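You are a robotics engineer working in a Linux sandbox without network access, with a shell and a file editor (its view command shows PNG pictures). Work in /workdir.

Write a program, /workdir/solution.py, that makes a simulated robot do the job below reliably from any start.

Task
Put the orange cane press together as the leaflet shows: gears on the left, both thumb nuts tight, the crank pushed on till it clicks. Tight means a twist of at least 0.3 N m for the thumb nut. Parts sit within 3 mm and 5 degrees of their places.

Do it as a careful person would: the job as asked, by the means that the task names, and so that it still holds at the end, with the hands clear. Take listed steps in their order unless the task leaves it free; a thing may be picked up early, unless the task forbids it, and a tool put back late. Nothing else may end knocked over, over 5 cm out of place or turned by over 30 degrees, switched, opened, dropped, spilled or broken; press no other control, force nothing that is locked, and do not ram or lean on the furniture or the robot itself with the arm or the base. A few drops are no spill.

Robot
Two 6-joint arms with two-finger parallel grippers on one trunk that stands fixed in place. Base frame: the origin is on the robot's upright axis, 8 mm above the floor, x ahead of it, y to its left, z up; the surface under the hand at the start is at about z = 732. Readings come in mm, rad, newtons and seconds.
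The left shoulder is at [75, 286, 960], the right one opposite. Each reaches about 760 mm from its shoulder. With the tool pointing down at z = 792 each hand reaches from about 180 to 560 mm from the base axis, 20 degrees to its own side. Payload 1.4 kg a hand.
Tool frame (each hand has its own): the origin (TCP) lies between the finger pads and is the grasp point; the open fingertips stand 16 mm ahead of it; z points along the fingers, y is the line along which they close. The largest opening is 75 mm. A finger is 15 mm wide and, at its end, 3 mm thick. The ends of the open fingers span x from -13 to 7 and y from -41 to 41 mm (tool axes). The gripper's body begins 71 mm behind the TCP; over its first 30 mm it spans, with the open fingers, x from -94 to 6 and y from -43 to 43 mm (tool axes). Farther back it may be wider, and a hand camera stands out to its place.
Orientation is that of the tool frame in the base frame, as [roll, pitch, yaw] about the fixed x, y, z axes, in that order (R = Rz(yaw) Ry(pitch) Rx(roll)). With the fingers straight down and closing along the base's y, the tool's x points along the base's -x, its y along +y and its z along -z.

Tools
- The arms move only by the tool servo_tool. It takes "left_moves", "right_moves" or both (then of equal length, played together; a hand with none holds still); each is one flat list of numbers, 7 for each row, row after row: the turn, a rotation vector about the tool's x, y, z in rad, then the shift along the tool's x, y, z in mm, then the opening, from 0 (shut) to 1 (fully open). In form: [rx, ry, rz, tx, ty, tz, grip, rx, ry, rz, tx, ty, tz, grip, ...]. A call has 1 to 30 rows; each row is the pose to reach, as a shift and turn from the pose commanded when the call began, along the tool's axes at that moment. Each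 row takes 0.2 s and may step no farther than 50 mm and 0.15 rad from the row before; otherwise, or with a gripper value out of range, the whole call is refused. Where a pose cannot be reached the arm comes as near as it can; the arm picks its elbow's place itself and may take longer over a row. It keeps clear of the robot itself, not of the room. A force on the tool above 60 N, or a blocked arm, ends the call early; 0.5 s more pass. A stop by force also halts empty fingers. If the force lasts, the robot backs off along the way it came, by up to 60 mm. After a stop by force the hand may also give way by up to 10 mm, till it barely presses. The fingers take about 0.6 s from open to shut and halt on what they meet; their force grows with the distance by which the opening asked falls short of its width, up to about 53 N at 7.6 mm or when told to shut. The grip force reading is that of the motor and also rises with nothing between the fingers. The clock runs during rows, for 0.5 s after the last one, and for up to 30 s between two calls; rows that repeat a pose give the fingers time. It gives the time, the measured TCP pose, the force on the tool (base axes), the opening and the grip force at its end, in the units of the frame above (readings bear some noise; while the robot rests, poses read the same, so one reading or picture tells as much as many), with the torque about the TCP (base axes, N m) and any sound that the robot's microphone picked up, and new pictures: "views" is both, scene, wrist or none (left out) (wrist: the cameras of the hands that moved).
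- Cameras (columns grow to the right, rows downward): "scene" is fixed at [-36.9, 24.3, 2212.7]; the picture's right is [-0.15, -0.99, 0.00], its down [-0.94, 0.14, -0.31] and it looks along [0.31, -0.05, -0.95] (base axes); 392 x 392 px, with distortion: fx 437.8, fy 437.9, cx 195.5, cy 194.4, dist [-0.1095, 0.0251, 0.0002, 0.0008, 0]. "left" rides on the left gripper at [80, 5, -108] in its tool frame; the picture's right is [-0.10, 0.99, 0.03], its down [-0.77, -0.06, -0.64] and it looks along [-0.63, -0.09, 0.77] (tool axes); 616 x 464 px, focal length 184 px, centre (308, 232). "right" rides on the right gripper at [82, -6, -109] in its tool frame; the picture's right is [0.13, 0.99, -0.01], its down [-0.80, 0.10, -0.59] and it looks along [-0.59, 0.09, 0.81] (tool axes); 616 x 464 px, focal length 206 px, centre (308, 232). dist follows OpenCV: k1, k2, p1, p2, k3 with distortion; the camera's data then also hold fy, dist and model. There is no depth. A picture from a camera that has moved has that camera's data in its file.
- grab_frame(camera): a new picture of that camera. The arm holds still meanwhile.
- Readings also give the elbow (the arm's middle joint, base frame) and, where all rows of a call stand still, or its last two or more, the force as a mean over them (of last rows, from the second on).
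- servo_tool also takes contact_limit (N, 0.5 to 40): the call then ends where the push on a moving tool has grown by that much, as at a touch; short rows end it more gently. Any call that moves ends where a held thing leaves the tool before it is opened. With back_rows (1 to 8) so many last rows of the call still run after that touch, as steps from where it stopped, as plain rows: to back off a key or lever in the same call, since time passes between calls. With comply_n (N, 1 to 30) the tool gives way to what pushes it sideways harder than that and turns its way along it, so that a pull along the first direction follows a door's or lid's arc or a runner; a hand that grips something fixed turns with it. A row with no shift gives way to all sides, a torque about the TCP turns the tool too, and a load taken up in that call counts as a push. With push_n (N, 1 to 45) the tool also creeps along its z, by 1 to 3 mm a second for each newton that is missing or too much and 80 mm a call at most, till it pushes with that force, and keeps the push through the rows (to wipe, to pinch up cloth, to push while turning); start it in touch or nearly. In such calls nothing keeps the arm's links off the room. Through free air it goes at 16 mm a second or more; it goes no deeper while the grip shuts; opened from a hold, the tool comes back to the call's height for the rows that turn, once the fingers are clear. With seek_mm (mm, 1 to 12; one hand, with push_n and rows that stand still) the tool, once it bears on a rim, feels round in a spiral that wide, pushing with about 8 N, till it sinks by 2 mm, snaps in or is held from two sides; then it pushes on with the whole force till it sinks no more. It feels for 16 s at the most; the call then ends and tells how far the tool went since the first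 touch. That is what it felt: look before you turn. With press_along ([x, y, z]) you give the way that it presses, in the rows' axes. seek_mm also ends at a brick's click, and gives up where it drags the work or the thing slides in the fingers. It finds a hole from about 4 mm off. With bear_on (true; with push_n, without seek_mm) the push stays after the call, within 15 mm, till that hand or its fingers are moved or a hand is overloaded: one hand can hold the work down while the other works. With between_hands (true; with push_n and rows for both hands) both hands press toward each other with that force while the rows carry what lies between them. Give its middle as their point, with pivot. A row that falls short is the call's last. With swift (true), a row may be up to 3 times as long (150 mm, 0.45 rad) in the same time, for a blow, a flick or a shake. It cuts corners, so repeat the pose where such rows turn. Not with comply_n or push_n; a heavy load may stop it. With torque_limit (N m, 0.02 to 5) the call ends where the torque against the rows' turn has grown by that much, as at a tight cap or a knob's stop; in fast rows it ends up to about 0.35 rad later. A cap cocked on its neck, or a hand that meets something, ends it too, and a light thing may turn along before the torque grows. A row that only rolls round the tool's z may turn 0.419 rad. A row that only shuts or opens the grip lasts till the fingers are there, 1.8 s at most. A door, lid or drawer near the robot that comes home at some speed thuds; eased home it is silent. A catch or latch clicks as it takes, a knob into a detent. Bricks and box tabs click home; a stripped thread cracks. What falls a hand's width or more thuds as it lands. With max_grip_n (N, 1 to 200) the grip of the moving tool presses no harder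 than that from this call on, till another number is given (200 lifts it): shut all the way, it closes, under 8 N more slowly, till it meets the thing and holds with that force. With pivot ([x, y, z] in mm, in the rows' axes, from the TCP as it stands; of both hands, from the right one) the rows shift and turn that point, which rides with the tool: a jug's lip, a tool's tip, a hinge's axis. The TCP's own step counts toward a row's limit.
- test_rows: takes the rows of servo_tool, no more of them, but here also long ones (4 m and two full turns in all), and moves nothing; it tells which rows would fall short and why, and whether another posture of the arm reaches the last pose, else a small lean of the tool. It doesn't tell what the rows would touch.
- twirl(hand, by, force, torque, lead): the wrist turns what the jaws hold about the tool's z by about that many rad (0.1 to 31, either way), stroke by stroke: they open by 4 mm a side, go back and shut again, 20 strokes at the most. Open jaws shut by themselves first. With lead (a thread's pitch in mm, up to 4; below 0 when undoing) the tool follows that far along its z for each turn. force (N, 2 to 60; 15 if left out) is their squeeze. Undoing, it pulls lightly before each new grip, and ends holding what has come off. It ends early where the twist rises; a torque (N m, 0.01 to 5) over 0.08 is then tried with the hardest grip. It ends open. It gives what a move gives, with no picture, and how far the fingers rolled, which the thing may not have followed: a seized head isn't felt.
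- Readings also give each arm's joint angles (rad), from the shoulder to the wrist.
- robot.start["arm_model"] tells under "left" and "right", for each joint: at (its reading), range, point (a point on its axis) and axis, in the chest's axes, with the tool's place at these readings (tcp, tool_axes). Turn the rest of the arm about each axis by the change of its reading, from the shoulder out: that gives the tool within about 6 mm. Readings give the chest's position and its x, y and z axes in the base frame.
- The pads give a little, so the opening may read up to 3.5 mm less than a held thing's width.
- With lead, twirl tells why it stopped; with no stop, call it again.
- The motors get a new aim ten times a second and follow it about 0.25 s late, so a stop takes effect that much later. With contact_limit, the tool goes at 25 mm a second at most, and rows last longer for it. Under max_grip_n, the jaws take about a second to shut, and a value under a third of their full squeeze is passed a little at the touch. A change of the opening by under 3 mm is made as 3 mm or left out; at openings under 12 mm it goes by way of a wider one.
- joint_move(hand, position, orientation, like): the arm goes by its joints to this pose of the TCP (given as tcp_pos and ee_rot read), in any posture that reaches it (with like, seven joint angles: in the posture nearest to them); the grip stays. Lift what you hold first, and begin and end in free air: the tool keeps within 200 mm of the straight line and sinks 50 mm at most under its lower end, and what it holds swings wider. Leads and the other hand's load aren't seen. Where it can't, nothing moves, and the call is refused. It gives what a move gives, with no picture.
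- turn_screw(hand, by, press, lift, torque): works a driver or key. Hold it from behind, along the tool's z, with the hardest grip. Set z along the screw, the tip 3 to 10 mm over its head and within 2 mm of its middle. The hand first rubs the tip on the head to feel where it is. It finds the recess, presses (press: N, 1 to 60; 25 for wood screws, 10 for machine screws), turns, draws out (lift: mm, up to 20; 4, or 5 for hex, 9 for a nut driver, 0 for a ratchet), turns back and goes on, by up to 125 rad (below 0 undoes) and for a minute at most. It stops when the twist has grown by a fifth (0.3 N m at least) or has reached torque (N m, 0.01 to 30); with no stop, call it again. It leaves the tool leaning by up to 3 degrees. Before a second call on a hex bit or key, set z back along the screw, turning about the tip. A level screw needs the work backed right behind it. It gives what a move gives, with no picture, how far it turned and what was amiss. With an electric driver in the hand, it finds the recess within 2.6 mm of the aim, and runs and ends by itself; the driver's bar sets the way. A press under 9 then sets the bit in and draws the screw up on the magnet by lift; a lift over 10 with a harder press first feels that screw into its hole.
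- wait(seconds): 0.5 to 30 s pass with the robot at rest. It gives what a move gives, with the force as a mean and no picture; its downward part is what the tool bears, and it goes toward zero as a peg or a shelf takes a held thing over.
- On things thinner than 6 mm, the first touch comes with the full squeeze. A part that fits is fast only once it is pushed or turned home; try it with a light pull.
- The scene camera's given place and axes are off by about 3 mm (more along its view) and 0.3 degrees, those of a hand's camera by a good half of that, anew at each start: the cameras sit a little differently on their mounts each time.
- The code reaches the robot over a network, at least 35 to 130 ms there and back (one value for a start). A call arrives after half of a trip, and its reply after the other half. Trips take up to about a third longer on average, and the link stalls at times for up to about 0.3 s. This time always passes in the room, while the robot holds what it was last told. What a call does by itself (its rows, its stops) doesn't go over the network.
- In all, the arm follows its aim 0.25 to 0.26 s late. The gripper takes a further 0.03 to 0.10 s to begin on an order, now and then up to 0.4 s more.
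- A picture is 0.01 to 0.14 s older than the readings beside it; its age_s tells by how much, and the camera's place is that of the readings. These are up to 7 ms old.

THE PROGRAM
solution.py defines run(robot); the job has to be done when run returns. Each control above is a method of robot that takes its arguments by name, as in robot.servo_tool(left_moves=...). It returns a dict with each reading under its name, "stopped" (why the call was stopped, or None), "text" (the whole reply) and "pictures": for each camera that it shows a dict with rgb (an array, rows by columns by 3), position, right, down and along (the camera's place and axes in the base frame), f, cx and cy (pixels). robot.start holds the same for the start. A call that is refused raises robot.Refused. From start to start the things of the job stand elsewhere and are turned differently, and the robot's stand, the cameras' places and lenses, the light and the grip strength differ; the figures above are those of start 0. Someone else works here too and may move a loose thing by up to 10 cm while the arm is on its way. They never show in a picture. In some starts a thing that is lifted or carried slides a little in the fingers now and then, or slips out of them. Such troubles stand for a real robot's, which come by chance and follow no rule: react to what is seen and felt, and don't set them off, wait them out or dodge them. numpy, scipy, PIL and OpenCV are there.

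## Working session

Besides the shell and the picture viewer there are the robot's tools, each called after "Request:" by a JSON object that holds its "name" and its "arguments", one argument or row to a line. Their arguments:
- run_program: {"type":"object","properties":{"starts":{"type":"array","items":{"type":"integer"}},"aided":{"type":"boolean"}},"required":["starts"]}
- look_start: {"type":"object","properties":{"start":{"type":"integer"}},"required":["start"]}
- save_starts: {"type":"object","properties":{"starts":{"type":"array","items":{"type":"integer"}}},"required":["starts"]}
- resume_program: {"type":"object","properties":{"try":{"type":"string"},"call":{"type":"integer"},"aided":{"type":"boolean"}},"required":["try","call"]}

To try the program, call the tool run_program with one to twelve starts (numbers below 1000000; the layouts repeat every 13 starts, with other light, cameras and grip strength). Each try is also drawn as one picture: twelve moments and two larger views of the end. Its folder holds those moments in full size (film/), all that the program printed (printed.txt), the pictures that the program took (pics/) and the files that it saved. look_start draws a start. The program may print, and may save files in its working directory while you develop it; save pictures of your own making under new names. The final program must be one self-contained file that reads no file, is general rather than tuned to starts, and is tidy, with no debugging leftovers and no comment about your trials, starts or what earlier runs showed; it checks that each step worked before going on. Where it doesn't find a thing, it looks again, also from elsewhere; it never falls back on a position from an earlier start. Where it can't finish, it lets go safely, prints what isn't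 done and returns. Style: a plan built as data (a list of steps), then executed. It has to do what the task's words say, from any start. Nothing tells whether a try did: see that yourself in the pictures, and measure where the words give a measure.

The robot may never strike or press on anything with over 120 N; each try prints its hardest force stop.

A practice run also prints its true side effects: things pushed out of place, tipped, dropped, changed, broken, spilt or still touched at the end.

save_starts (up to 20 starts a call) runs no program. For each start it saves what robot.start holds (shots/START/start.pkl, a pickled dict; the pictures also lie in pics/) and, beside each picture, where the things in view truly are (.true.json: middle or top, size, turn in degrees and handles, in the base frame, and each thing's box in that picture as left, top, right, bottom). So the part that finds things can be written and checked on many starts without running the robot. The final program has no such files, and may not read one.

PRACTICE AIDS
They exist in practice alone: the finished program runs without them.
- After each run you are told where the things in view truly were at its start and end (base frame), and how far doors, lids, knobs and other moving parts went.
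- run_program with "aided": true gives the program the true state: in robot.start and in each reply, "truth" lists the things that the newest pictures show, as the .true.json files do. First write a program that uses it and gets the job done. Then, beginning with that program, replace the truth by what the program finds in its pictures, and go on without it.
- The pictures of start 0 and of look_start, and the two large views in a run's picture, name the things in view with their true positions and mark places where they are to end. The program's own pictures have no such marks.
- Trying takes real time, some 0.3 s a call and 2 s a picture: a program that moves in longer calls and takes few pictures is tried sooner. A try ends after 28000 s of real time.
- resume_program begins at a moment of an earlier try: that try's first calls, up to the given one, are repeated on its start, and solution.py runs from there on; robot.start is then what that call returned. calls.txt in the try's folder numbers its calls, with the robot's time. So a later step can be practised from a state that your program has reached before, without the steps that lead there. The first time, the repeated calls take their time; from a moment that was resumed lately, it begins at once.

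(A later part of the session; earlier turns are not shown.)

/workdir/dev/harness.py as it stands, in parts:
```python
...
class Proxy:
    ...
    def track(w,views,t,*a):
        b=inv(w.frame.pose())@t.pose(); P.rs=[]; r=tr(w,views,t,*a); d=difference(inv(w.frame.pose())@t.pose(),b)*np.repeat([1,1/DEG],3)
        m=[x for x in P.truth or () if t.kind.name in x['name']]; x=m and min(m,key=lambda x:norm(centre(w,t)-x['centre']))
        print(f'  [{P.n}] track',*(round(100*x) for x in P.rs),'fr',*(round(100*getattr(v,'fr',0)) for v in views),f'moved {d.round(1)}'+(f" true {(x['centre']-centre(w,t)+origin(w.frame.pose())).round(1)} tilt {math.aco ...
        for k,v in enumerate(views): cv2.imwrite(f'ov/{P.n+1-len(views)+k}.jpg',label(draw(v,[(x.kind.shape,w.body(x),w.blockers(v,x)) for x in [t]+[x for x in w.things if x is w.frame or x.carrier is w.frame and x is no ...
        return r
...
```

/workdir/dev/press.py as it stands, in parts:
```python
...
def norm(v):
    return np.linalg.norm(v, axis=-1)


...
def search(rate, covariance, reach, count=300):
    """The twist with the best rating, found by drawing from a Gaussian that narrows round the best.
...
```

View /tmp/m.png

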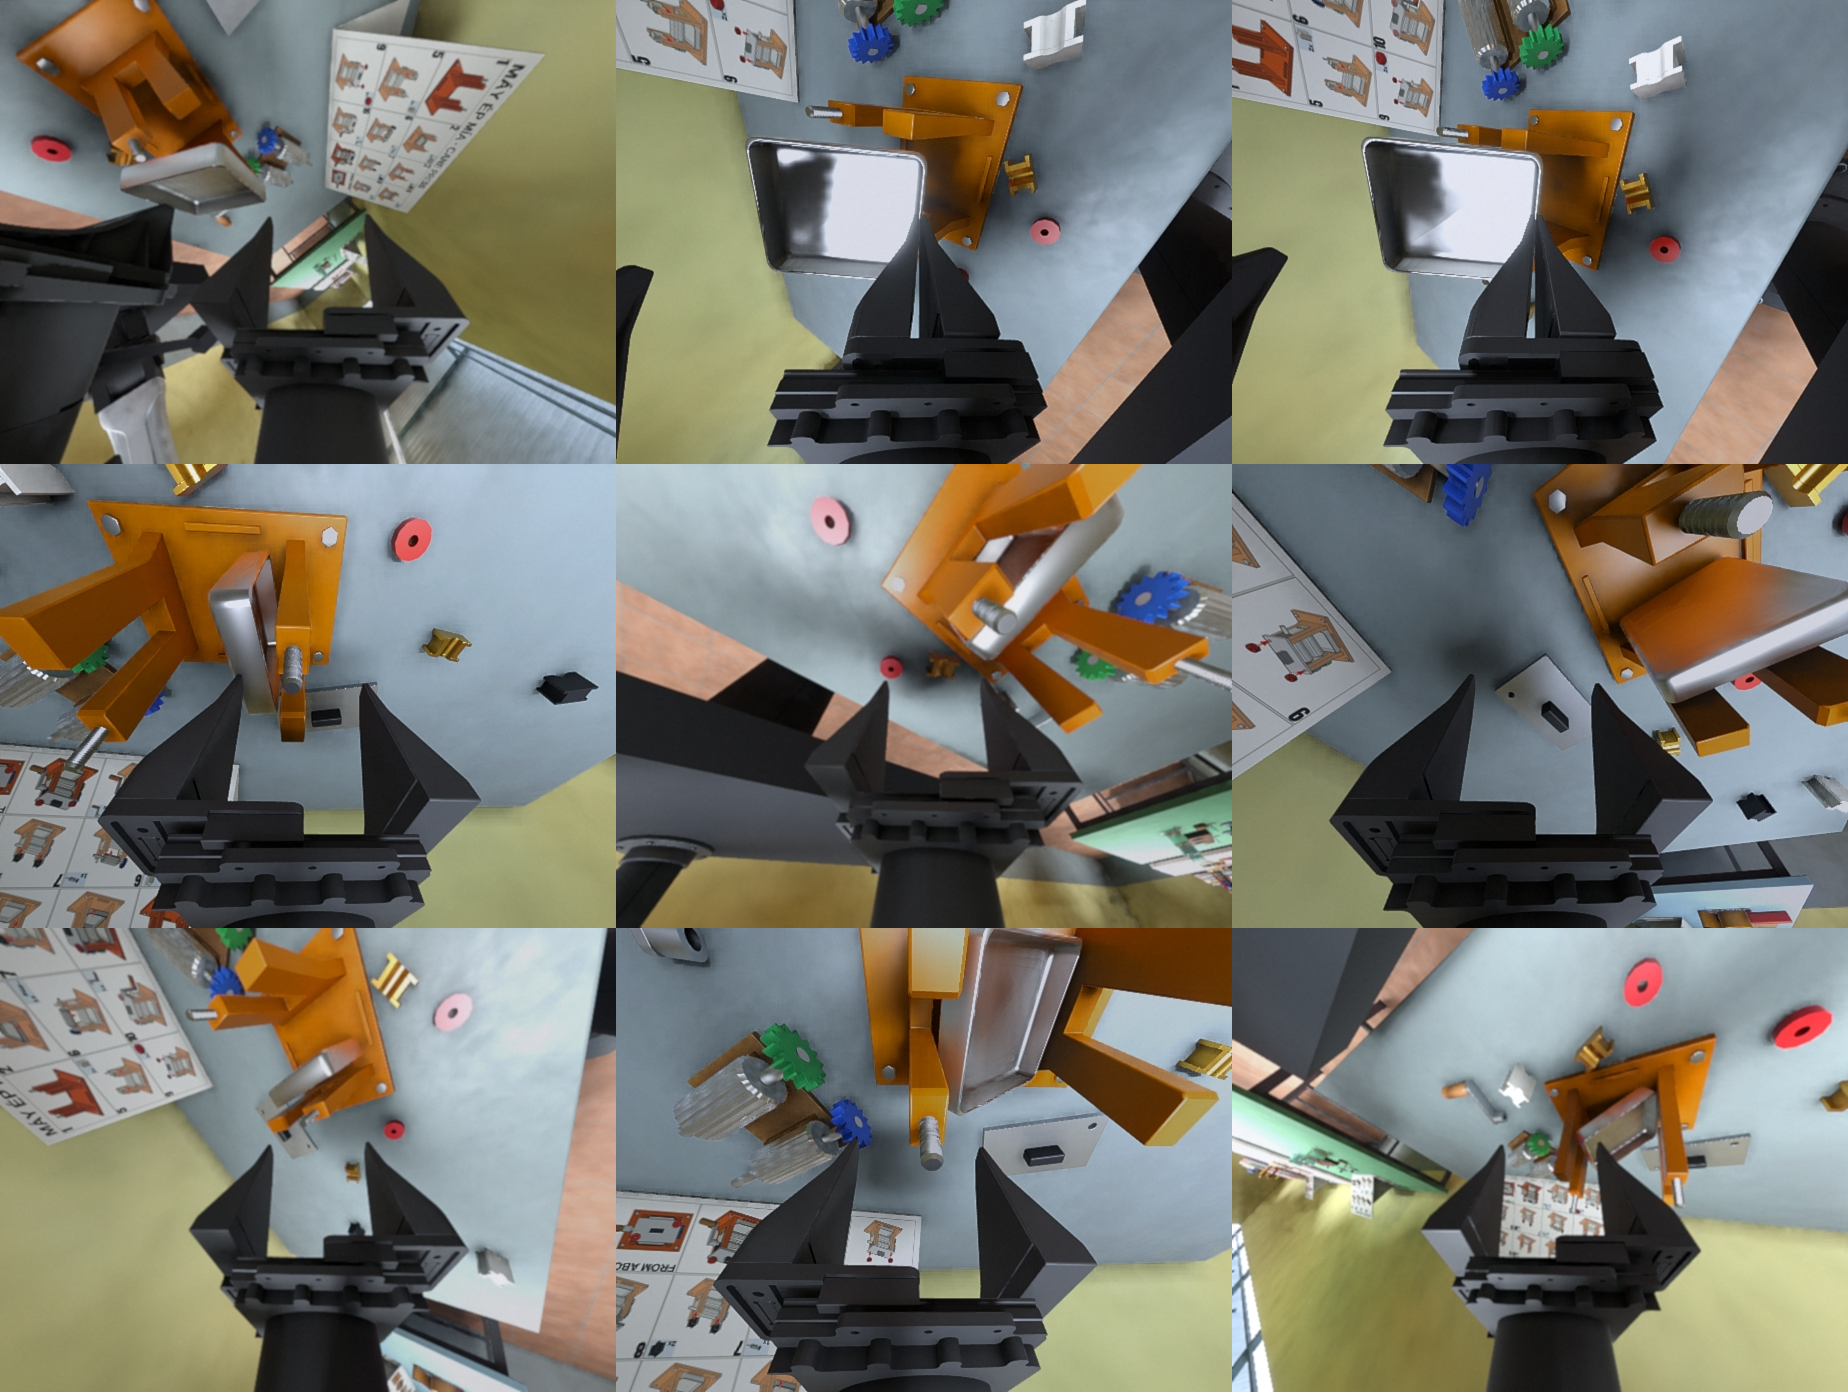

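```bash
cd /workdir && for s in 524 527 530 531 533; do echo == $s; grep -v "locate\|survey\|best_grip\|weigh" runs/075_start$s/log.txt | awk '/depth/{f=1} f' | cut -c1-170; done
```

```text
== 524
  depth 12.8 [-1.3 -0.2 -0.3]
  [68-69] feel True off [-1.6  1.7 -2.   0.3  0.  -0.1] F[ 0. -0.  0.]
  left 57.5
  [71] track 76 70 77 65 fr 68 56 moved [-0.4  0.5  0.4 -0.2 -0.   0.1] true [353.   58.5 740.1] tilt 29.4/30
  [71-72] settle 0.8 [ 0.5  0.6 -0.8 -0.2 -0.  -0.3] F[ 0. -1. -2.]
  [72-73] feel True off [-1.5  2.5 -1.8  0.1  0.1 -0.1] F[0. 0. 0.]
  left 13.8
  [75] track 74 67 74 69 fr 70 61 moved [-0.2  0.2  0.1  0.2 -0.1  0.1] true [353.4  58.6 740. ] tilt 29.4/30
  [75-77] settle 0.6 [ 0.1  0.4 -0.  -0.   0.1 -0.3] F[-0. -1. -2.]
  [77-78] feel True off [-2.7  2.5 -1.6  0.3  0.3 -0.2] F[-0.  1.  0.]
  left 4.9
  [78-81] settle 0.7 [ 0.3  0.3 -0.2 -0.2 -0.2 -0.3] F[ 0. -1. -1.]
  [82-86] settle 1.2 [-1.  -1.  -0.3 -1.1  0.2 -0.5] F[1. 0. 1.]
  [86-87] settle 0.8 [-0.4  0.3 -0.4 -0.7 -0.7 -1.2] F[ 0. -1. -1.]
  [87-91] settle 2.9 [-3.4  2.3 -1.3 -0.8 -0.5 -1.2] F[-2. -1.  2.]
[93] juice pan t=195 cpu=37
  [96] tried 0.78 frame 0.66 moved [ 1.4 -1.5  0.1 -0.7  0.5  0.8] true [353.5  59.3 738.8]
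  [100] tried 0.78 frame 0.77 moved [ 1.2 -0.5 -0.1  0.8 -0.   1.3] true [353.8  58.7 739. ]
  [104] tried 0.78 frame 0.67 moved [ 1.7 -1.4 -0.  -0.7  0.2  1. ] true [353.3  59.3 739. ]
  [107] tried 0.81 frame 0.74 moved [ 1.3 -0.3  0.1  1.   0.3  1.3] true [353.6  58.5 738.8]
  [93-107] check_seat off [ 1.3 -0.3  0.1  1.   0.3  1.3] truth [355.0, 58.0, 762.0] -90.0 0
  [110-111] settle 0.7 [ 0.9 -0.3 -2.8 -0.1 -0.8  0. ] F[0. 0. 0.]
  [107-111] hover !! left tilt 4
  [111-112] feel True off [-3.2  1.7 -1.1  0.   0.4  0.1] F[ 0. -0.  2.]
  [112-114] settle 0.9 [-0.7 -1.4 -1.1  0.1  0.4  0. ] F[1. 0. 0.]
  [114-117] settle 0.8 [-0.  -0.7 -0.3 -0.6  1.2  0.5] F[-0.  0.  1.]
  [119-120] grip 75 -> 74.8
  [121] tried 0.72 frame 0.68 moved [-0.9 -1.3  0.  -0.1  0.1  1.5] true [353.9  59.2 738.9]
  [124] tried 0.77 frame 0.74 moved [-1.3 -1.5 -0.2 -0.7  0.3  1.2] true [354.2  59.2 739.1]
  [128] tried 0.57 frame 0.68 moved [-1.6 -0.7 -0.3 -0.3  0.6  0. ] true [354.5  58.5 739.3]
  [133] tried 0.71 frame 0.74 moved [-1.5 -1.  -0.2  0.1  1.1  1.8] true [354.2  58.9 739.1]
  [118-133] check_seat off [-1.5 -1.  -0.2  0.1  1.1  1.8] truth [353.0, 58.0, 762.0] -90.0 0
END 133 344.8 68 MB 406
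== 527
  depth 7.0 [-3.1  3.4  1.2]
  depth 7.4 [-2.6  1.8  1.8]
  [51] track 57 66 59 67 fr 60 62 moved [-0.3  0.2  0.1  0.1  0.2  0.1] true [ 400.3 -165.7  733.6] tilt 29.1/30
  [51-53] settle 1.0 [ 0.8 -0.4 -4.9 -0.2  0.  -0.2] F[ 1. -3. -1.]
  [55] track 55 68 59 63 fr 58 62 moved [-0.1 -0.  -0.2  0.1  0.1 -0. ] true [ 399.5 -166.1  733.6] tilt 29.4/30
  [55-56] settle 0.8 [-0.1  0.7 -4.2  0.1  0.3 -0.2] F[ 1. -1. -1.]
  depth 12.0 [0.  1.  0.1]
  [57-58] feel True off [-1.7  1.8 -0.2  0.4  0.1 -0.1] F[-0. -1.  1.]
  left 59.2
  [60] track 56 60 60 60 fr 65 57 moved [-0.4  1.   0.7  0.3 -0.1  0.4] true [ 400.3 -166.1  734. ] tilt 29.6/30
  [60-61] settle 0.7 [-0.3  0.1  1.8  0.2  0.1  0.2] F[-0.  1. -1.]
  [61-62] feel True off [-0.4  2.8 -2.   0.4  0.   0. ] F[ 1. -0.  0.]
  left 13.4
  [64] track 57 66 58 64 fr 63 62 moved [-0.4  0.3  0.1 -0.4  0.2  0.3] true [ 401.2 -167.3  733.1] tilt 29.4/30
  [64-66] settle 0.5 [-0.4  0.3  0.4 -0.  -0.4  0. ] F[ 2. -1.  0.]
  [66-67] feel True off [ 1.1 -0.9  0.5 -0.4 -0.1  0.1] F[-1.  2.  1.]
  left 7.1
  [67-74] settle 1.0 [ 0.2 -0.3  1.1  0.1 -0.2  0.1] F[ 0. -1. -0.]
  [75-77] settle 1.0 [-2.9 -0.3 -1.3 -0.6  0.4 -0.4] F[-0.  0.  0.]
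  [77-78] settle 0.8 [ 0.1  0.7 -0.8 -0.8 -0.8 -0.9] F[-0.  1. -1.]
  [78-82] settle 1.5 [-2.1 -1.2 -0.6 -1.8 -0.6 -1.3] F[-3.  0.  0.]
[84] juice pan t=168 cpu=37
  [87] tried 0.69 frame 0.68 moved [ 1.3 -1.4  0.4  0.4  1.7 -0.6] true [ 402.4 -166.4  733.7]
  [91] tried 0.69 frame 0.66 moved [ 2.2 -0.3  0.4  1.1  0.2  0.2] true [ 401.8 -167.3  733.7]
  [95] tried 0.71 frame 0.69 moved [ 2.5  0.5 -0.8  1.1 -1.3  0.5] true [ 401.7 -168.1  734.9]
  [99] tried 0.58 frame 0.65 moved [ 0.1 -0.2  0.1  0.1  3.  -0. ] true [ 403.3 -167.7  734. ]
  [84-99] check_seat off [ 0.1 -0.2  0.1  0.1  3.  -0. ] truth [404.0, -168.0, 757.0] -94.0 0
  [101-102] settle 0.8 [-1.1 -0.  -0.2 -0.   0.4 -0.2] F[ 0. -0. -1.]
  [99-102] hover !! right tilt 12
  [102-103] feel True off [-3.3 -1.6 -2.1 -0.2  0.4  0.1] F[0. 0. 1.]
  [103-105] settle 0.5 [ 0.1 -0.2  0.   0.   0.7 -0.3] F[-0.  1. -0.]
  [105-110] settle 2.9 [-1.7  1.2  0.5  0.3  1.2 -0.2] F[ 1. -0.  0.]
  [112-113] grip 75 -> 74.3
  [114] tried 0.75 frame 0.66 moved [-1.2 -0.5  0.1  0.2  0.   0. ] true [ 401.2 -166.5  734. ]
  [118] tried 0.68 frame 0.69 moved [-2.1 -0.6  0.3  0.6  1.4 -0.5] true [ 401.8 -166.3  733.8]
  [122] tried 0.60 frame 0.70 moved [-2.3 -0.3  0.1 -0.2 -2.   0.1] true [ 402.7 -166.9  734. ]
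  [126] tried 0.64 frame 0.65 moved [-2.9  0.5 -0.   0.2  2.1  0.3] true [ 402.4 -167.6  734.1]
  [111-126] check_seat off [-2.9  0.5 -0.   0.2  2.1  0.3] truth [400.0, -167.0, 757.0] -94.0 0
END 126 307.7 67 MB 399
== 530
  depth 13.9 [-0.6  0.6  0. ]
  [114-115] feel True off [-5.9 -1.4 -5.4 -0.4  0.8  0.2] F[-1. -1.  0.]
  left 53.5
  [117] track 61 71 62 70 fr 55 62 moved [-0.2 -0.1  0.  -0.1  0.2 -0.4] true [ 500.3 -138.3  748.5] tilt 33.8/35
  [117-120] settle 0.8 [-0.  -0.1  0.8  0.1 -0.8 -0.3] F[ 0. -0.  0.]
  [120-121] feel True off [-4.9 -3.6 -4.5 -0.3  0.7 -0.4] F[-1.  2.  1.]
  left 10.7
  [123] track 62 74 64 74 fr 56 61 moved [-0.1  0.3 -0.1  0.1  0.  -0.1] true [ 501.1 -138.7  748.6] tilt 33.8/36
  [123-124] settle 0.5 [-0.4 -0.2  0.3  0.  -0.2  0.3] F[-0.  1. -1.]
  [124-125] feel True off [ 1.5  1.2  0.6 -0.  -0.4  0.3] F[-2. -0.  0.]
  left 7.4
  [125-133] settle 1.5 [ 1.8  0.4  0.9 -0.  -0.3  0. ] F[-1. -0. -1.]
  [134-137] settle 0.4 [-1.3 -0.2 -0.2 -0.2 -0.1 -0.2] F[1. 0. 0.]
  [137-141] settle 0.9 [-1.  -0.2 -0.1 -0.  -1.4 -0.6] F[-0.  1. -0.]
  [141-145] settle 2.1 [-3.2  0.5 -1.9 -0.1 -0.5 -0.1] F[-1. -1.  2.]
[147] juice pan t=347 cpu=67
  [150] tried 0.70 frame 0.73 moved [ 1.7  2.  -0.1  0.4  0.8  0.3] true [ 500.3 -141.1  748.9]
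  [153] tried 0.63 frame 0.58 moved [-0.2  1.3  0.6  0.   2.   0.5] true [ 501.9 -140.3  748.2]
  [156] tried 0.57 frame 0.71 moved [-0.3 -0.2  0.3  0.7  0.9 -0. ] true [ 502.1 -138.6  748.5]
  [160] tried 0.61 frame 0.60 moved [0.1 0.7 0.5 0.2 1.6 0.1] true [ 501.6 -139.7  748.3]
  [147-160] check_seat off [0.1 0.7 0.5 0.2 1.6 0.1] truth [502.0, -139.0, 772.0] -84.0 0
  [164-165] settle 0.7 [-0.5 -1.1 -1.  -0.2 -0.4 -0.2] F[ 1.  1. -0.]
  [160-165] hover !! right tilt 20
  [165-166] feel True off [-3.9 -1.5 -2.4 -0.2  0.5  0. ] F[-1.  0.  2.]
  [166-167] settle 0.9 [ 1.1 -0.1  1.9  0.3  1.2 -0.2] F[ 1. -1. -1.]
  [167-172] settle 1.5 [-0.9  0.1  1.4  0.3  1.9 -0.7] F[1. 0. 0.]
  [174-175] grip 75 -> 74.9
  [176] tried 0.72 frame 0.73 moved [-1.4  1.  -0.3 -0.2 -0.8 -0.1] true [ 500.6 -139.9  749.1]
  [179] tried 0.63 frame 0.55 moved [-3.1  1.2  0.3  0.2  2.1  0.2] true [ 501.8 -139.9  748.5]
  [184] tried 0.66 frame 0.68 moved [-1.3  2.1  0.2  0.4 -0.8  0.3] true [ 500.6 -140.9  748.6]
  [188] tried 0.62 frame 0.57 moved [-4.   0.5  0.3 -0.1  1.4  0.2] true [ 502.7 -139.1  748.5]
  [173-188] check_seat off [-4.   0.5  0.3 -0.1  1.4  0.2] truth [499.0, -139.0, 772.0] -84.0 0
END 188 496.6 94 MB 406
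== 531
  depth 10.4 [-0.1  0.5  0.1]
  [46-47] feel True off [-1.3  1.5 -1.   0.3 -0.1  0. ] F[-0. -0.  0.]
  left 58.6
  [49] track 72 69 72 66 fr 76 64 moved [-0.6  0.7  0.6 -0.   0.   0.2] true [472.4 -20.7 745. ] tilt 29.8/31
  [49-50] settle 0.4 [-0.1  0.2 -0.2 -0.1  0.  -0.4] F[-0.  0. -0.]
  [50-51] feel True off [-2.1 -0.1 -0.7 -0.   0.1 -0.4] F[-1. -1.  1.]
  left 15.1
  [53] track 67 66 65 59 fr 77 70 moved [-0.3  0.2  0.1 -0.2  0.2  0. ] true [472.3 -20.3 744. ] tilt 29.6/31
  [53-56] settle 0.9 [ 0.1  0.6  0.2 -0.3  0.3 -0.4] F[ 0. -0. -1.]
  [56-57] feel True off [ 0.4 -2.2  2.4 -0.4  0.1 -0.1] F[-1.  3.  0.]
  left 8.9
  [57-65] settle 2.4 [1.3 1.2 0.7 0.3 0.1 0.1] F[-2.  1.  2.]
  [66-70] settle 0.6 [-1.9 -0.3 -0.2 -0.3 -0.5 -0.5] F[ 0. -0. -1.]
  [70-71] settle 0.8 [-0.7  0.3  0.1 -0.5 -1.2 -0.9] F[-1. -0. -0.]
  [71-75] settle 1.0 [-1.3  0.8 -0.8 -1.4 -0.6 -1.1] F[0. 0. 0.]
[77] juice pan t=164 cpu=34
  [80] tried 0.75 frame 0.71 moved [ 1.5 -1.  -0.1 -0.4  1.6 -0.3] true [473.  -20.4 744.1]
  [85] tried 0.68 frame 0.71 moved [ 3.   0.1 -0.2  0.2 -0.3  0.3] true [472.1 -21.5 744.2]
  [90] tried 0.72 frame 0.78 moved [ 0.7 -0.2  0.   0.2  1.   0.1] true [474.  -20.9 744. ]
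  [95] tried 0.69 frame 0.69 moved [ 3.6 -0.2 -0.3  0.2 -0.4  0.2] true [471.5 -21.2 744.3]
  [77-95] check_seat off [ 3.6 -0.2 -0.3  0.2 -0.4  0.2] truth [475.0, -21.0, 769.0] 97.0 0
  [97-98] settle 0.6 [ 0.9  0.7  1.3  0.1 -0.8  0.2] F[ 1.  1. -0.]
  [95-98] hover !! right tilt 20
  [98-99] feel True off [-3.6 -2.2 -1.8 -0.3  0.6 -0.2] F[0. 0. 1.]
  [99-101] settle 0.8 [0.9 0.6 0.6 0.5 1.2 0.1] F[ 1. -0. -0.]
  [101-106] settle 1.3 [-0.2  0.6  1.6  0.8  1.9 -0.4] F[ 2.  1. -0.]
  [108-109] grip 75 -> 75.1
  [110] tried 0.78 frame 0.75 moved [-1.9  0.3 -0.2  0.7  0.2  0.3] true [471.9 -21.  744.2]
  [114] tried 0.71 frame 0.70 moved [-2.2 -0.6  0.4  0.2  2.6 -1.1] true [471.6 -20.2 743.6]
  [118] tried 0.78 frame 0.73 moved [-2.3  0.4 -0.1  1.   0.5  0.3] true [472.2 -20.9 744.1]
  [121] tried 0.73 frame 0.78 moved [-2.3 -0.6 -0.4 -0.3  0.8 -0.4] true [472.  -20.2 744.4]
  [107-121] check_seat off [-2.3 -0.6 -0.4 -0.3  0.8 -0.4] truth [470.0, -21.0, 769.0] 97.0 0
END 121 310.4 63 MB 399
== 533
  depth 13.6 [-1.3  0.5 -0.5]
  [48-49] feel True off [-0.5 -2.  -0.2 -0.2  0.1 -0.2] F[-1.  1.  0.]
  left 59.4
  [51] track 64 71 64 69 fr 61 60 moved [ 0.3  0.2 -0.   0.2 -0.1  0.5] true [ 456.2 -155.5  730.7] tilt 34.7/36
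  [51-52] settle 0.4 [-0.2  0.3 -0.6  0.4  0.1 -0.2] F[ 1.  1. -1.]
  [52-53] feel True off [-3.2 -1.2 -1.3 -0.1  0.2  0.4] F[-1.  0.  0.]
  left 14.2
  [55] track 65 71 67 65 fr 67 67 moved [ 0.2 -0.1  0.  -0.1  0.3  0.1] true [ 456.3 -155.3  730.6] tilt 34.3/36
  [55-58] settle 0.8 [0.1 0.6 0.2 0.3 0.  0.4] F[ 1.  0. -3.]
  [58-59] feel True off [-0.4  0.   0.4  0.  -0.   0.3] F[-1. -2. -0.]
  left 7.1
  [59-59] settle 0.6 [-0.4  0.3  0.4  0.  -0.   0.3] F[-1. -2. -0.]
  [60-62] settle 0.8 [-2.3 -0.  -0.5  0.3 -0.9  0.3] F[ 0.  0. -1.]
  [62-65] settle 0.8 [-0.5  0.5  0.   1.2 -0.9  1. ] F[-0. -0. -1.]
  [65-69] settle 2.2 [-3.3 -0.9 -0.5  0.8 -1.   1. ] F[-1. -0. -1.]
[71] juice pan t=154 cpu=34
  [74] tried 0.60 frame 0.68 moved [-2.   0.7 -0.6 -0.2 11.3 -0.3] true [ 439.6 -155.8  728.4]
  [79] tried 0.69 frame 0.66 moved [-0.2 -1.3 -0.1 -0.4  2.4 -0.1] true [ 457.8 -154.8  731.2]
  [83] tried 0.78 frame 0.69 moved [ 2.1 -1.6  0.2 -0.2  0.4 -0.1] true [ 455.9 -154.3  730.9]
  [87] tried 0.65 frame 0.72 moved [ 0.3 -1.   0.3  0.8  1.4  0.7] true [ 457.5 -154.8  730.8]
  [91-92] settle 0.4 [ 0.2  0.3 -0.7  0.2 -0.7 -0. ] F[ 2.  1. -0.]
  [87-92] hover !! right tilt 18
  [92-93] feel True off [-5.1 -3.  -1.9 -0.2  0.8 -0. ] F[-2.  0.  1.]
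  [92-95] rake !! [16. -1.  0.] F[-0.  0. -1.]
juice pan: the juice pan did not sit right
[95] juice pan t=242 cpu=48
  [97-98] grip 75 -> 74.4
  [99] tried 0.79 frame 0.69 moved [ 1.9 -1.8  0.1 -0.2  0.7 -0.1] true [ 456.1 -154.2  731. ]
  [103] tried 0.68 frame 0.72 moved [ 0.3 -1.4  0.1  0.3  1.4 -0.1] true [ 457.5 -154.5  731.1]
  [108] tried 0.60 frame 0.68 moved [-2.9  0.3 -0.4 -0.2 11.4 -0.3] true [ 440.5 -155.4  728.2]
  [113] tried 0.68 frame 0.66 moved [-7.  -0.8 -0.6 -0.5 -2.7  1. ] true [ 454.6 -155.1  728.3]
  [95-113] check_seat off [ 4.  -0.8  2.9 -0.5 -2.7  1. ] truth [458.0, -156.0, 755.0] -92.0 0
  [117-118] settle 0.7 [ 1.   0.1 -0.3  0.  -0.4 -0.2] F[ 2.  1. -1.]
  [113-118] hover !! right tilt 12
  [118-119] feel True off [-4.3 -0.9 -2.  -0.2  0.3  0.2] F[0. 1. 2.]
  [119-121] settle 0.7 [ 1.4  0.4  0.9 -0.   0.8 -0.1] F[ 1. -0. -1.]
  [121-126] settle 3.0 [-1.8 -0.1  1.5  0.4  1.  -0. ] F[2. 1. 0.]
  [128-129] grip 75 -> 75.0
  [130] tried 0.63 frame 0.65 moved [-2.8 -0.9 -0.3 -0.3  0.8 -0.1] true [ 456.7 -154.4  731.5]
  [134] tried 0.56 frame 0.70 moved [-1.7 -2.1 -0.7 -0.6  0.7 -1.5] true [ 455.6 -153.1  731.9]
  [138] tried 0.76 frame 0.68 moved [-1.7 -1.2 -0.1 -0.3  0.2 -0.1] true [ 455.7 -154.   731.2]
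  [142] tried 0.62 frame 0.69 moved [-1.   1.2  0.5 -0.1 11.4  0. ] true [ 441.5 -155.5  727.4]
  [127-142] check_seat off [10.   1.2  4.  -0.1 11.4  0. ] truth [454.0, -155.0, 755.0] -92.0 0
END 142 399.4 75 MB 401
```

```bash
cd /workdir && cat dev/slips.py; python3 - <<'E'
import glob,re,numpy as np
for f in sorted(glob.glob('runs/0[4-7]*/log.txt')):
    L=open(f).read().split('\n'); step=''
    for i,l in enumerate(L):
        if l.startswith('['): step=l.split(' t=')[0].split('] ')[-1]
        m=re.search(r'\[(\d+)\] track.*moved \[([^\]]*)\]',l)
        if m:
            v=np.array(m.group(2).split(),float)
            if np.linalg.norm(v[:3])>7.5 or ('pan' in step and np.linalg.norm(v[:3])>6): print(f[5:-8],step,m.group(1),v)
        if '!!' in l and 'left the tool' in l: print(f[5:-8],step,l[:20],'LEFT')
E
```

```text
"forced slips, for practice"
from dv import *
def arm_slips(w,P,lean=True,steps=range(13),span=(0.05,0.9)):
    rng=np.random.default_rng(int(os.getcwd().split('start')[-1])); done=set(); play=Hand.play; cur=[None]; adv=Worker.advance
    def advance(w,s,p): cur[0]=s; return adv(w,s,p)
    Worker.advance=advance
    def slip(h,aims,openings=None,**k):
        f=sys._getframe(2); t=[t for t in w.world.things if t.carrier is h]
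        if f.f_code.co_name!='travel' or not t or cur[0] in done or PLAN.index(cur[0]) not in steps: return play(h,aims,openings,**k)
        done.add(cur[0]); n=max(3,int(len(aims)*rng.uniform(*span))+1); aims=aims[:n]; o=np.zeros(len(aims)); o[-2:]=min(75,h.width+25)
        with contextlib.suppress(Setback): play(h,aims,o); h.grip(0)
        P.grab_frame(camera='scene'); T=P.truth; h.picture(); c=centre(w.world,t[0]); m=[x for x in T+P.truth if t[0].kind.name in x['name']]; x=m and min(m,key=lambda x:norm((c-x['centre'])[:2]))
        print(f'   [{P.n}] !! SLIP {n} at {c.round().astype(int)} -> ',x and (np.array(x['centre']).astype(int).tolist(),x['tilt']))
        raise Setback('slip')
    Hand.play=slip
    def fit(w,h,t,s,r):
        W=w.world
        if s not in done: w.go(h,W.frame.pose()@W.sized(raised(s.releases[r],(s.entry+s.hover-s.drops[r])*s.direction))@inv(t.place.value))
        w.put_back(t); t.fitted=True; h.picture(); m=[x for x in P.truth if t.kind.name in x['name']]; x=m and min(m,key=lambda x:norm(centre(W,t)-x['centre']))
        print(f"   [{P.n}] !! OK tilt {math.acos(np.clip(t.pose()[2,2],-1,1))/DEG:.0f}",x and (x['tilt'],round(norm(centre(W,t)-x['centre']))))
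    if lean:
        co=Worker.carry_out; Worker.carry_out=lambda w,s:co(w,s) or print('FAILED') or True
        press.MOST_MOVES=14
        for s in PLAN: s.fit=fit
040_start150 juice pan 109 [ 2.4 -5.8 -1.5 -2.2 -0.  -0.7]
040_start150 juice pan 121 [-1.9 13.4 -0.8  6.8  1.1  5.3]
043_start156 juice pan    [70] !! stopped i LEFT
043_start167 juice pan 98 [ 1.9 -3.  -6.2 -0.6  1.  -0.6]
044_start156 juice pan    [70] !! stopped i LEFT
044_start158 juice pan 115 [ 2.6  0.1 -5.7 -0.6  2.1  0.9]
044_start158 juice pan 171 [ 3.   1.9 -9.   1.6  2.4  0.7]
044_start158 left brass bearing    [258] !! stopped  LEFT
045_start217 right white bearing    [239] !! stopped  LEFT
045_start218 left black bearing    [370] !! stopped  LEFT
045_start218 crank    [1009] !! stopped LEFT
045_start219 right white bearing    [296] !! stopped  LEFT
045_start219 crank    [807] !! stopped  LEFT
049_start222 juice pan 37 [ 0.1  1.1 -7.9 -8.1  6.4  1.2]
049_start222 juice pan 42 [-3.9 -3.6  6.9  8.4  0.1  3.7]
049_start223 juice pan 48 [ 5.1  1.9 -9.5  4.5  1.7  3.5]
049_start233 juice pan    [65] !! stopped i LEFT
049_start233 left white bearing    [184] !! stopped  LEFT
049_start233 left white bearing 240 [-6.7  7.1  9.3 19.6 17.7 -0.2]
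049_start234 juice pan    [59] !! stopped i LEFT
049_start244 right white bearing    [215] !! stopped  LEFT
049_start244 crank    [2133] !! stopped LEFT
052_start250 juice pan    [76] !! stopped i LEFT
052_start250 left black bearing    [467] !! stopped  LEFT
052_start253 left white bearing    [254] !! stopped  LEFT
053_start251 juice pan 476 [-2.   7.6  4.3 17.8 -2.4 12.9]
053_start251 juice pan 559 [-0.3  5.2  3.2 13.7 -4.1 10.6]
055_start167 juice pan 161 [ 2.1 -5.5 -6.8 -1.1  1.6 -1.3]
055_start209 juice pan 134 [ 4.1  0.8 -7.3 -0.5  1.   1. ]
055_start209 juice pan 197 [ 3.1 -0.7 -6.7 -1.1  1.4  0. ]
055_start222 juice pan 130 [ 5.3  2.5 -8.8 -1.3  0.  -0.7]
055_start222 juice pan 213 [ 4.7 -1.6 -6.1 -1.9  0.2 -1. ]
055_start222 juice pan 318 [ 4.3 -0.5 -5.8 -1.1  0.  -0.4]
055_start253 juice pan 115 [ 3.  -1.8 -5.7 -2.   0.5 -1.5]
055_start253 juice pan 179 [ 4.8 -2.  -5.5 -1.3  0.6 -1.1]
055_start253 juice pan 192 [-5.1  6.6  5.9 12.6 -1.3  5.6]
055_start253 juice pan 200 [-2.3 11.3  3.9 26.7  0.3 13.4]
055_start253 juice pan 273 [ 4.  -0.5 -5.3 -2.8  0.8 -1.9]
055_start253 juice pan 336 [ 4.6 -3.4 -6.2 -1.4  0.6 -1.1]
060_start300 juice pan 172 [ 6.4  3.9 -8.7  0.5  1.6 -0.2]
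060_start300 juice pan 236 [ 6.1  3.7 -7.3  0.7  1.3  0.1]
060_start304 juice pan 111 [ 0.7 -3.9 -5.2 -1.9  3.8 -2.1]
060_start305 juice pan    [37] !! stopped i LEFT
075_start514 juice pan 44 [  8.2   4.1 -14.7   7.2   4.3   4. ]
075_start514 juice pan    [50] !! stopped i LEFT
075_start524 juice pan 36 [-2.7  3.3  9.  -0.4  2.6 -0.5]
075_start530 juice pan    [39] !! stopped i LEFT
```

```bash
cd /workdir; cat solution.py; for r in 043_start156 049_start233 049_start234 052_start250 060_start305 075_start530; do echo == $r; grep -m1 -B7 -A6 "!! stopped.*left the tool" runs/$r/log.txt | cut -c1-190; done
```

```text
import sys; sys.path.insert(0,'/workdir/dev')
from harness import run
== 043_start156
  left 12.9
  [59] track 59 75 60 76 fr 70 75 moved [ 0.1  0.1 -0.1  0.1  0.   0.3] true [ 457.  -155.4  730.7] tilt 29.6/31
  [59-61] settle 0.8 [ 0.6 -0.6 -0.2  0.5 -0.2  0.5] F[ 0.  1. -1.]
  [61-62] feel True off [ 0.7  0.7  0.1  0.2 -0.1  0.3] F[-1. -1.  1.]
  left 6.8
  [62-64] settle 0.4 [ 0.3  0.1  0.5  0.2 -0.1 -0. ] F[ 0. -0. -1.]
  [65-69] settle 1.4 [-2.5  1.1 -0.7  0.5 -0.3  0.6] F[ 0. -0. -1.]
   [70] !! stopped in row 3 (right hand): the held thing left the tool; the commanded pose is now the measured one
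juice pan: the right arm stopped short: stopped in row 3 (right hand): the held thing left the tool; the commanded pose is now the measured one
[72] juice pan t=155 cpu=43
  [74] track 9 18 12 32 15 32 fr 66 75 moved [0. 0. 0. 0. 0. 0.] true [ 465.  -155.3  696.6] tilt 31.1/0
juice pan: there is no clear way for the arm
[75] juice pan t=163 cpu=45
  [76] track 25 33 38 fr 76 moved [0. 0. 0. 0. 0. 0.] true [ 463.6 -152.3  696.8] tilt 32.0/0
== 049_start233
  [51-56] settle 0.5 [-0.1 -0.2  0.8  0.3 -0.5  0.4] F[ 1. -0. -2.]
  [56-57] feel True off [-1.7 -2.8 -1.8 -0.3  0.1  0.1] F[ 0.  1. -1.]
  left 13.8
  [59] track 65 63 66 62 fr 65 64 moved [-0.   0.2 -0.3  0.   0.2  0.3] true [438.1 -99.3 731. ] tilt 29.7/30
  [59-63] settle 0.5 [-0.4 -0.4  0.4 -0.  -0.4  0.3] F[ 1.  0. -2.]
  [63-64] feel True off [ 8.1  5.1  4.9  1.1 -2.1 -0.4] F[-1. -1.  0.]
  left 11.2
   [65] !! stopped in row 3 (right hand): the held thing left the tool; the commanded pose is now the measured one
juice pan: the right arm stopped short: stopped in row 3 (right hand): the held thing left the tool; the commanded pose is now the measured one
  [71] tried 0.63 frame 0.65 moved [-1.1  0.4 -0.1  1.1 -0.5 -0.5] true [437.2 -99.3 729.8]
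  [71-71] locate 0.63
  [76] tried 0.78 frame 0.67 moved [-1.4  0.4  0.3 -0.5  0.4 -0.4] true [437.3 -99.6 729.5]
  [76-76] locate 0.78
[76] juice pan t=180 cpu=41
== 049_start234
  [50] track 58 66 58 66 fr 51 62 moved [0.  0.  0.4 0.1 0.  0. ] true [ 456.4 -156.1  728.3] tilt 29.3/31
  [50-51] settle 1.0 [ 1.1 -1.2 -0.1  0.4 -0.   0.4] F[-0.  0. -1.]
  depth 12.7 [-0.7  0.3  0.2]
  [52-53] feel True off [-4.1  0.4 -3.   0.1  0.6  0.5] F[ 0. -0.  0.]
  left 56.5
  [55] track 59 62 57 60 fr 53 62 moved [ 0.3  0.4 -0.6  0.3  0.2  0.5] true [ 455.6 -155.5  730.6] tilt 28.8/30
  [55-58] settle 0.6 [ 0.2  0.3  1.3  0.6 -0.   0.6] F[ 1. -0. -1.]
   [59] !! stopped in row 5 (right hand): the held thing left the tool; the commanded pose is now the measured one
  [58-61] feel False off [ 0.3  0.6 29.3  0.5 -0.7  0.6] F[0. 0. 1.]
  left 46.1
  [63] track 16 6 14 27 17 24 fr 50 59 moved [0. 0. 0. 0. 0. 0.] true [ 498.8 -155.7  665.3] tilt 30.5/4
  [63-63] settle 0.9 [ 0.   0.6 -1.3  0.2 -0.6  0.6] F[0. 0. 1.]
  [63-64] feel True off [ 2.9  1.3  2.1  0.5 -0.6  0. ] F[-1. -1.  1.]
  left 17.8
== 052_start250
  [68] confirm 0.73 frame -1.00 moved [-0.5  0.3 -0.1 -0.1  0.  -0.1] true [472.7 -96.2 736.6]
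  [70-71] settle 0.8 [ 1.2 -0.5 -0.3 -0.2 -0.5  0. ] F[ 1. -1. -0.]
  [71-72] settle 0.6 [-1.1  0.1  0.4  0.1  0.3 -0.4] F[-1.  0. -0.]
  [72-73] grip 0 -> 2.3
[74] juice pan t=164 cpu=36
  [75] track 63 61 fr -100 moved [-0.9 -1.4 -0.6 -0.1 -1.1 -0.2] true [473.5 -94.  736. ] tilt 0.4/1
   [76] !! heard: thud
   [76] !! stopped in row 17 (right hand): the held thing left the tool; the commanded pose is now the measured one
juice pan: the right arm stopped short: stopped in row 17 (right hand): the held thing left the tool; the commanded pose is now the measured one
  [79-99] survey scale 0.977 [ 475. -107.  735.] thumb[ 351 -100] thumb[ 390 -196] top p[538  63] green[ 548 -353] blue [ 594 -302] black[642 296] black[419 203] crank[340 -12] brass[700 155
[99] juice pan t=208 cpu=41
  [99-99] best_grip right at [ 410. -316.  735.] turn 0 tilt 0
  [101] tried 0.72 frame 0.76 moved [-0.4 -0.6  0.  -0.   0.1 -0.2] true [473.3 -94.9 736.4]
  [103-104] settle 0.9 [-1.3  0.1 -0.5  0.2 -0.1  0. ] F[ 1. -1.  0.]
== 060_start305
  [30] confirm 0.67 frame 0.68 moved [ 1.1  0.9  0.   0.1 -0.2 -0.3] true [512.6 -38.1 747.8]
  [32-33] settle 0.9 [-0.8 -0.8 -3.5 -0.1 -0.3 -0.1] F[1. 3. 0.]
  [33-33] settle 0.4 [-0.8 -0.8  0.5 -0.1 -0.3 -0.1] F[1. 3. 0.]
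  [33-34] grip 0 -> 2.8
[35] juice pan t=91 cpu=25
  [36] track 65 65 fr 66 moved [-0.9 -1.1 -1.7 -1.2  0.4 -0.5] true [512.8 -35.3 749.7] tilt 1.4/0
   [37] !! heard: thud
   [37] !! stopped in row 15 (right hand): the held thing left the tool; the commanded pose is now the measured one
juice pan: the right arm stopped short: stopped in row 15 (right hand): the held thing left the tool; the commanded pose is now the measured one
  [40-62] survey scale 1.024 [508. -34. 743.] thumb[339 331] thumb[230 159] top p[602 247] green[ 675 -203] blue [ 727 -157] black[381 232] black[ 481 -216] crank[ 556 -272] brass[ 435 -120]
[62] juice pan t=143 cpu=33
  [62-62] best_grip right at [335.  29. 743.] turn -0 tilt 5
  [64] tried 0.71 frame 0.64 moved [-0.7  0.3  0.1 -0.1  0.1  0.2] true [513.2 -36.3 747.8]
  [66-67] settle 0.5 [-0.3  0.8 -0.2  0.3 -0.4 -0.1] F[-0.  0. -1.]
== 075_start530
  [30] confirm 0.68 frame -1.00 moved [ 0.6 -0.2  0.  -0.2  0.   0.5] true [ 498.8 -140.5  748.1]
  [32-33] settle 0.8 [ 0.8  1.2  2.1  0.2 -0.7  0. ] F[-1. -1.  1.]
  [33-34] settle 0.6 [ 0.4  0.2  0.8 -0.2 -0.4  0. ] F[-0. -0.  0.]
  [34-35] grip 0 -> 2.0
[36] juice pan t=97 cpu=29
  [37] track 63 62 fr -100 moved [ 1.4  0.5 -1.5  0.2 -0.8  0.1] true [ 496.8 -142.5  750.2] tilt 1.3/1
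   [39] !! heard: thud
   [39] !! stopped in row 11 (right hand): the held thing left the tool; the commanded pose is now the measured one
juice pan: the right arm stopped short: stopped in row 11 (right hand): the held thing left the tool; the commanded pose is now the measured one
  [44] tried 0.34 frame 0.74 moved [0. 0. 0. 0. 0. 0.] true [ 298.  -166.   736.8]
  [44-44] locate 0.34
  [47] tried 0.28 frame 0.57 moved [0. 0. 0. 0. 0. 0.] true [ 298.  -166.   736.8]
  [47-47] locate 0.28
  [50] tried 0.52 frame 0.70 moved [-0.8  2.3 -0.4 -0.1 -3.1  1.5] true [ 299.8 -168.3  611.2]
```

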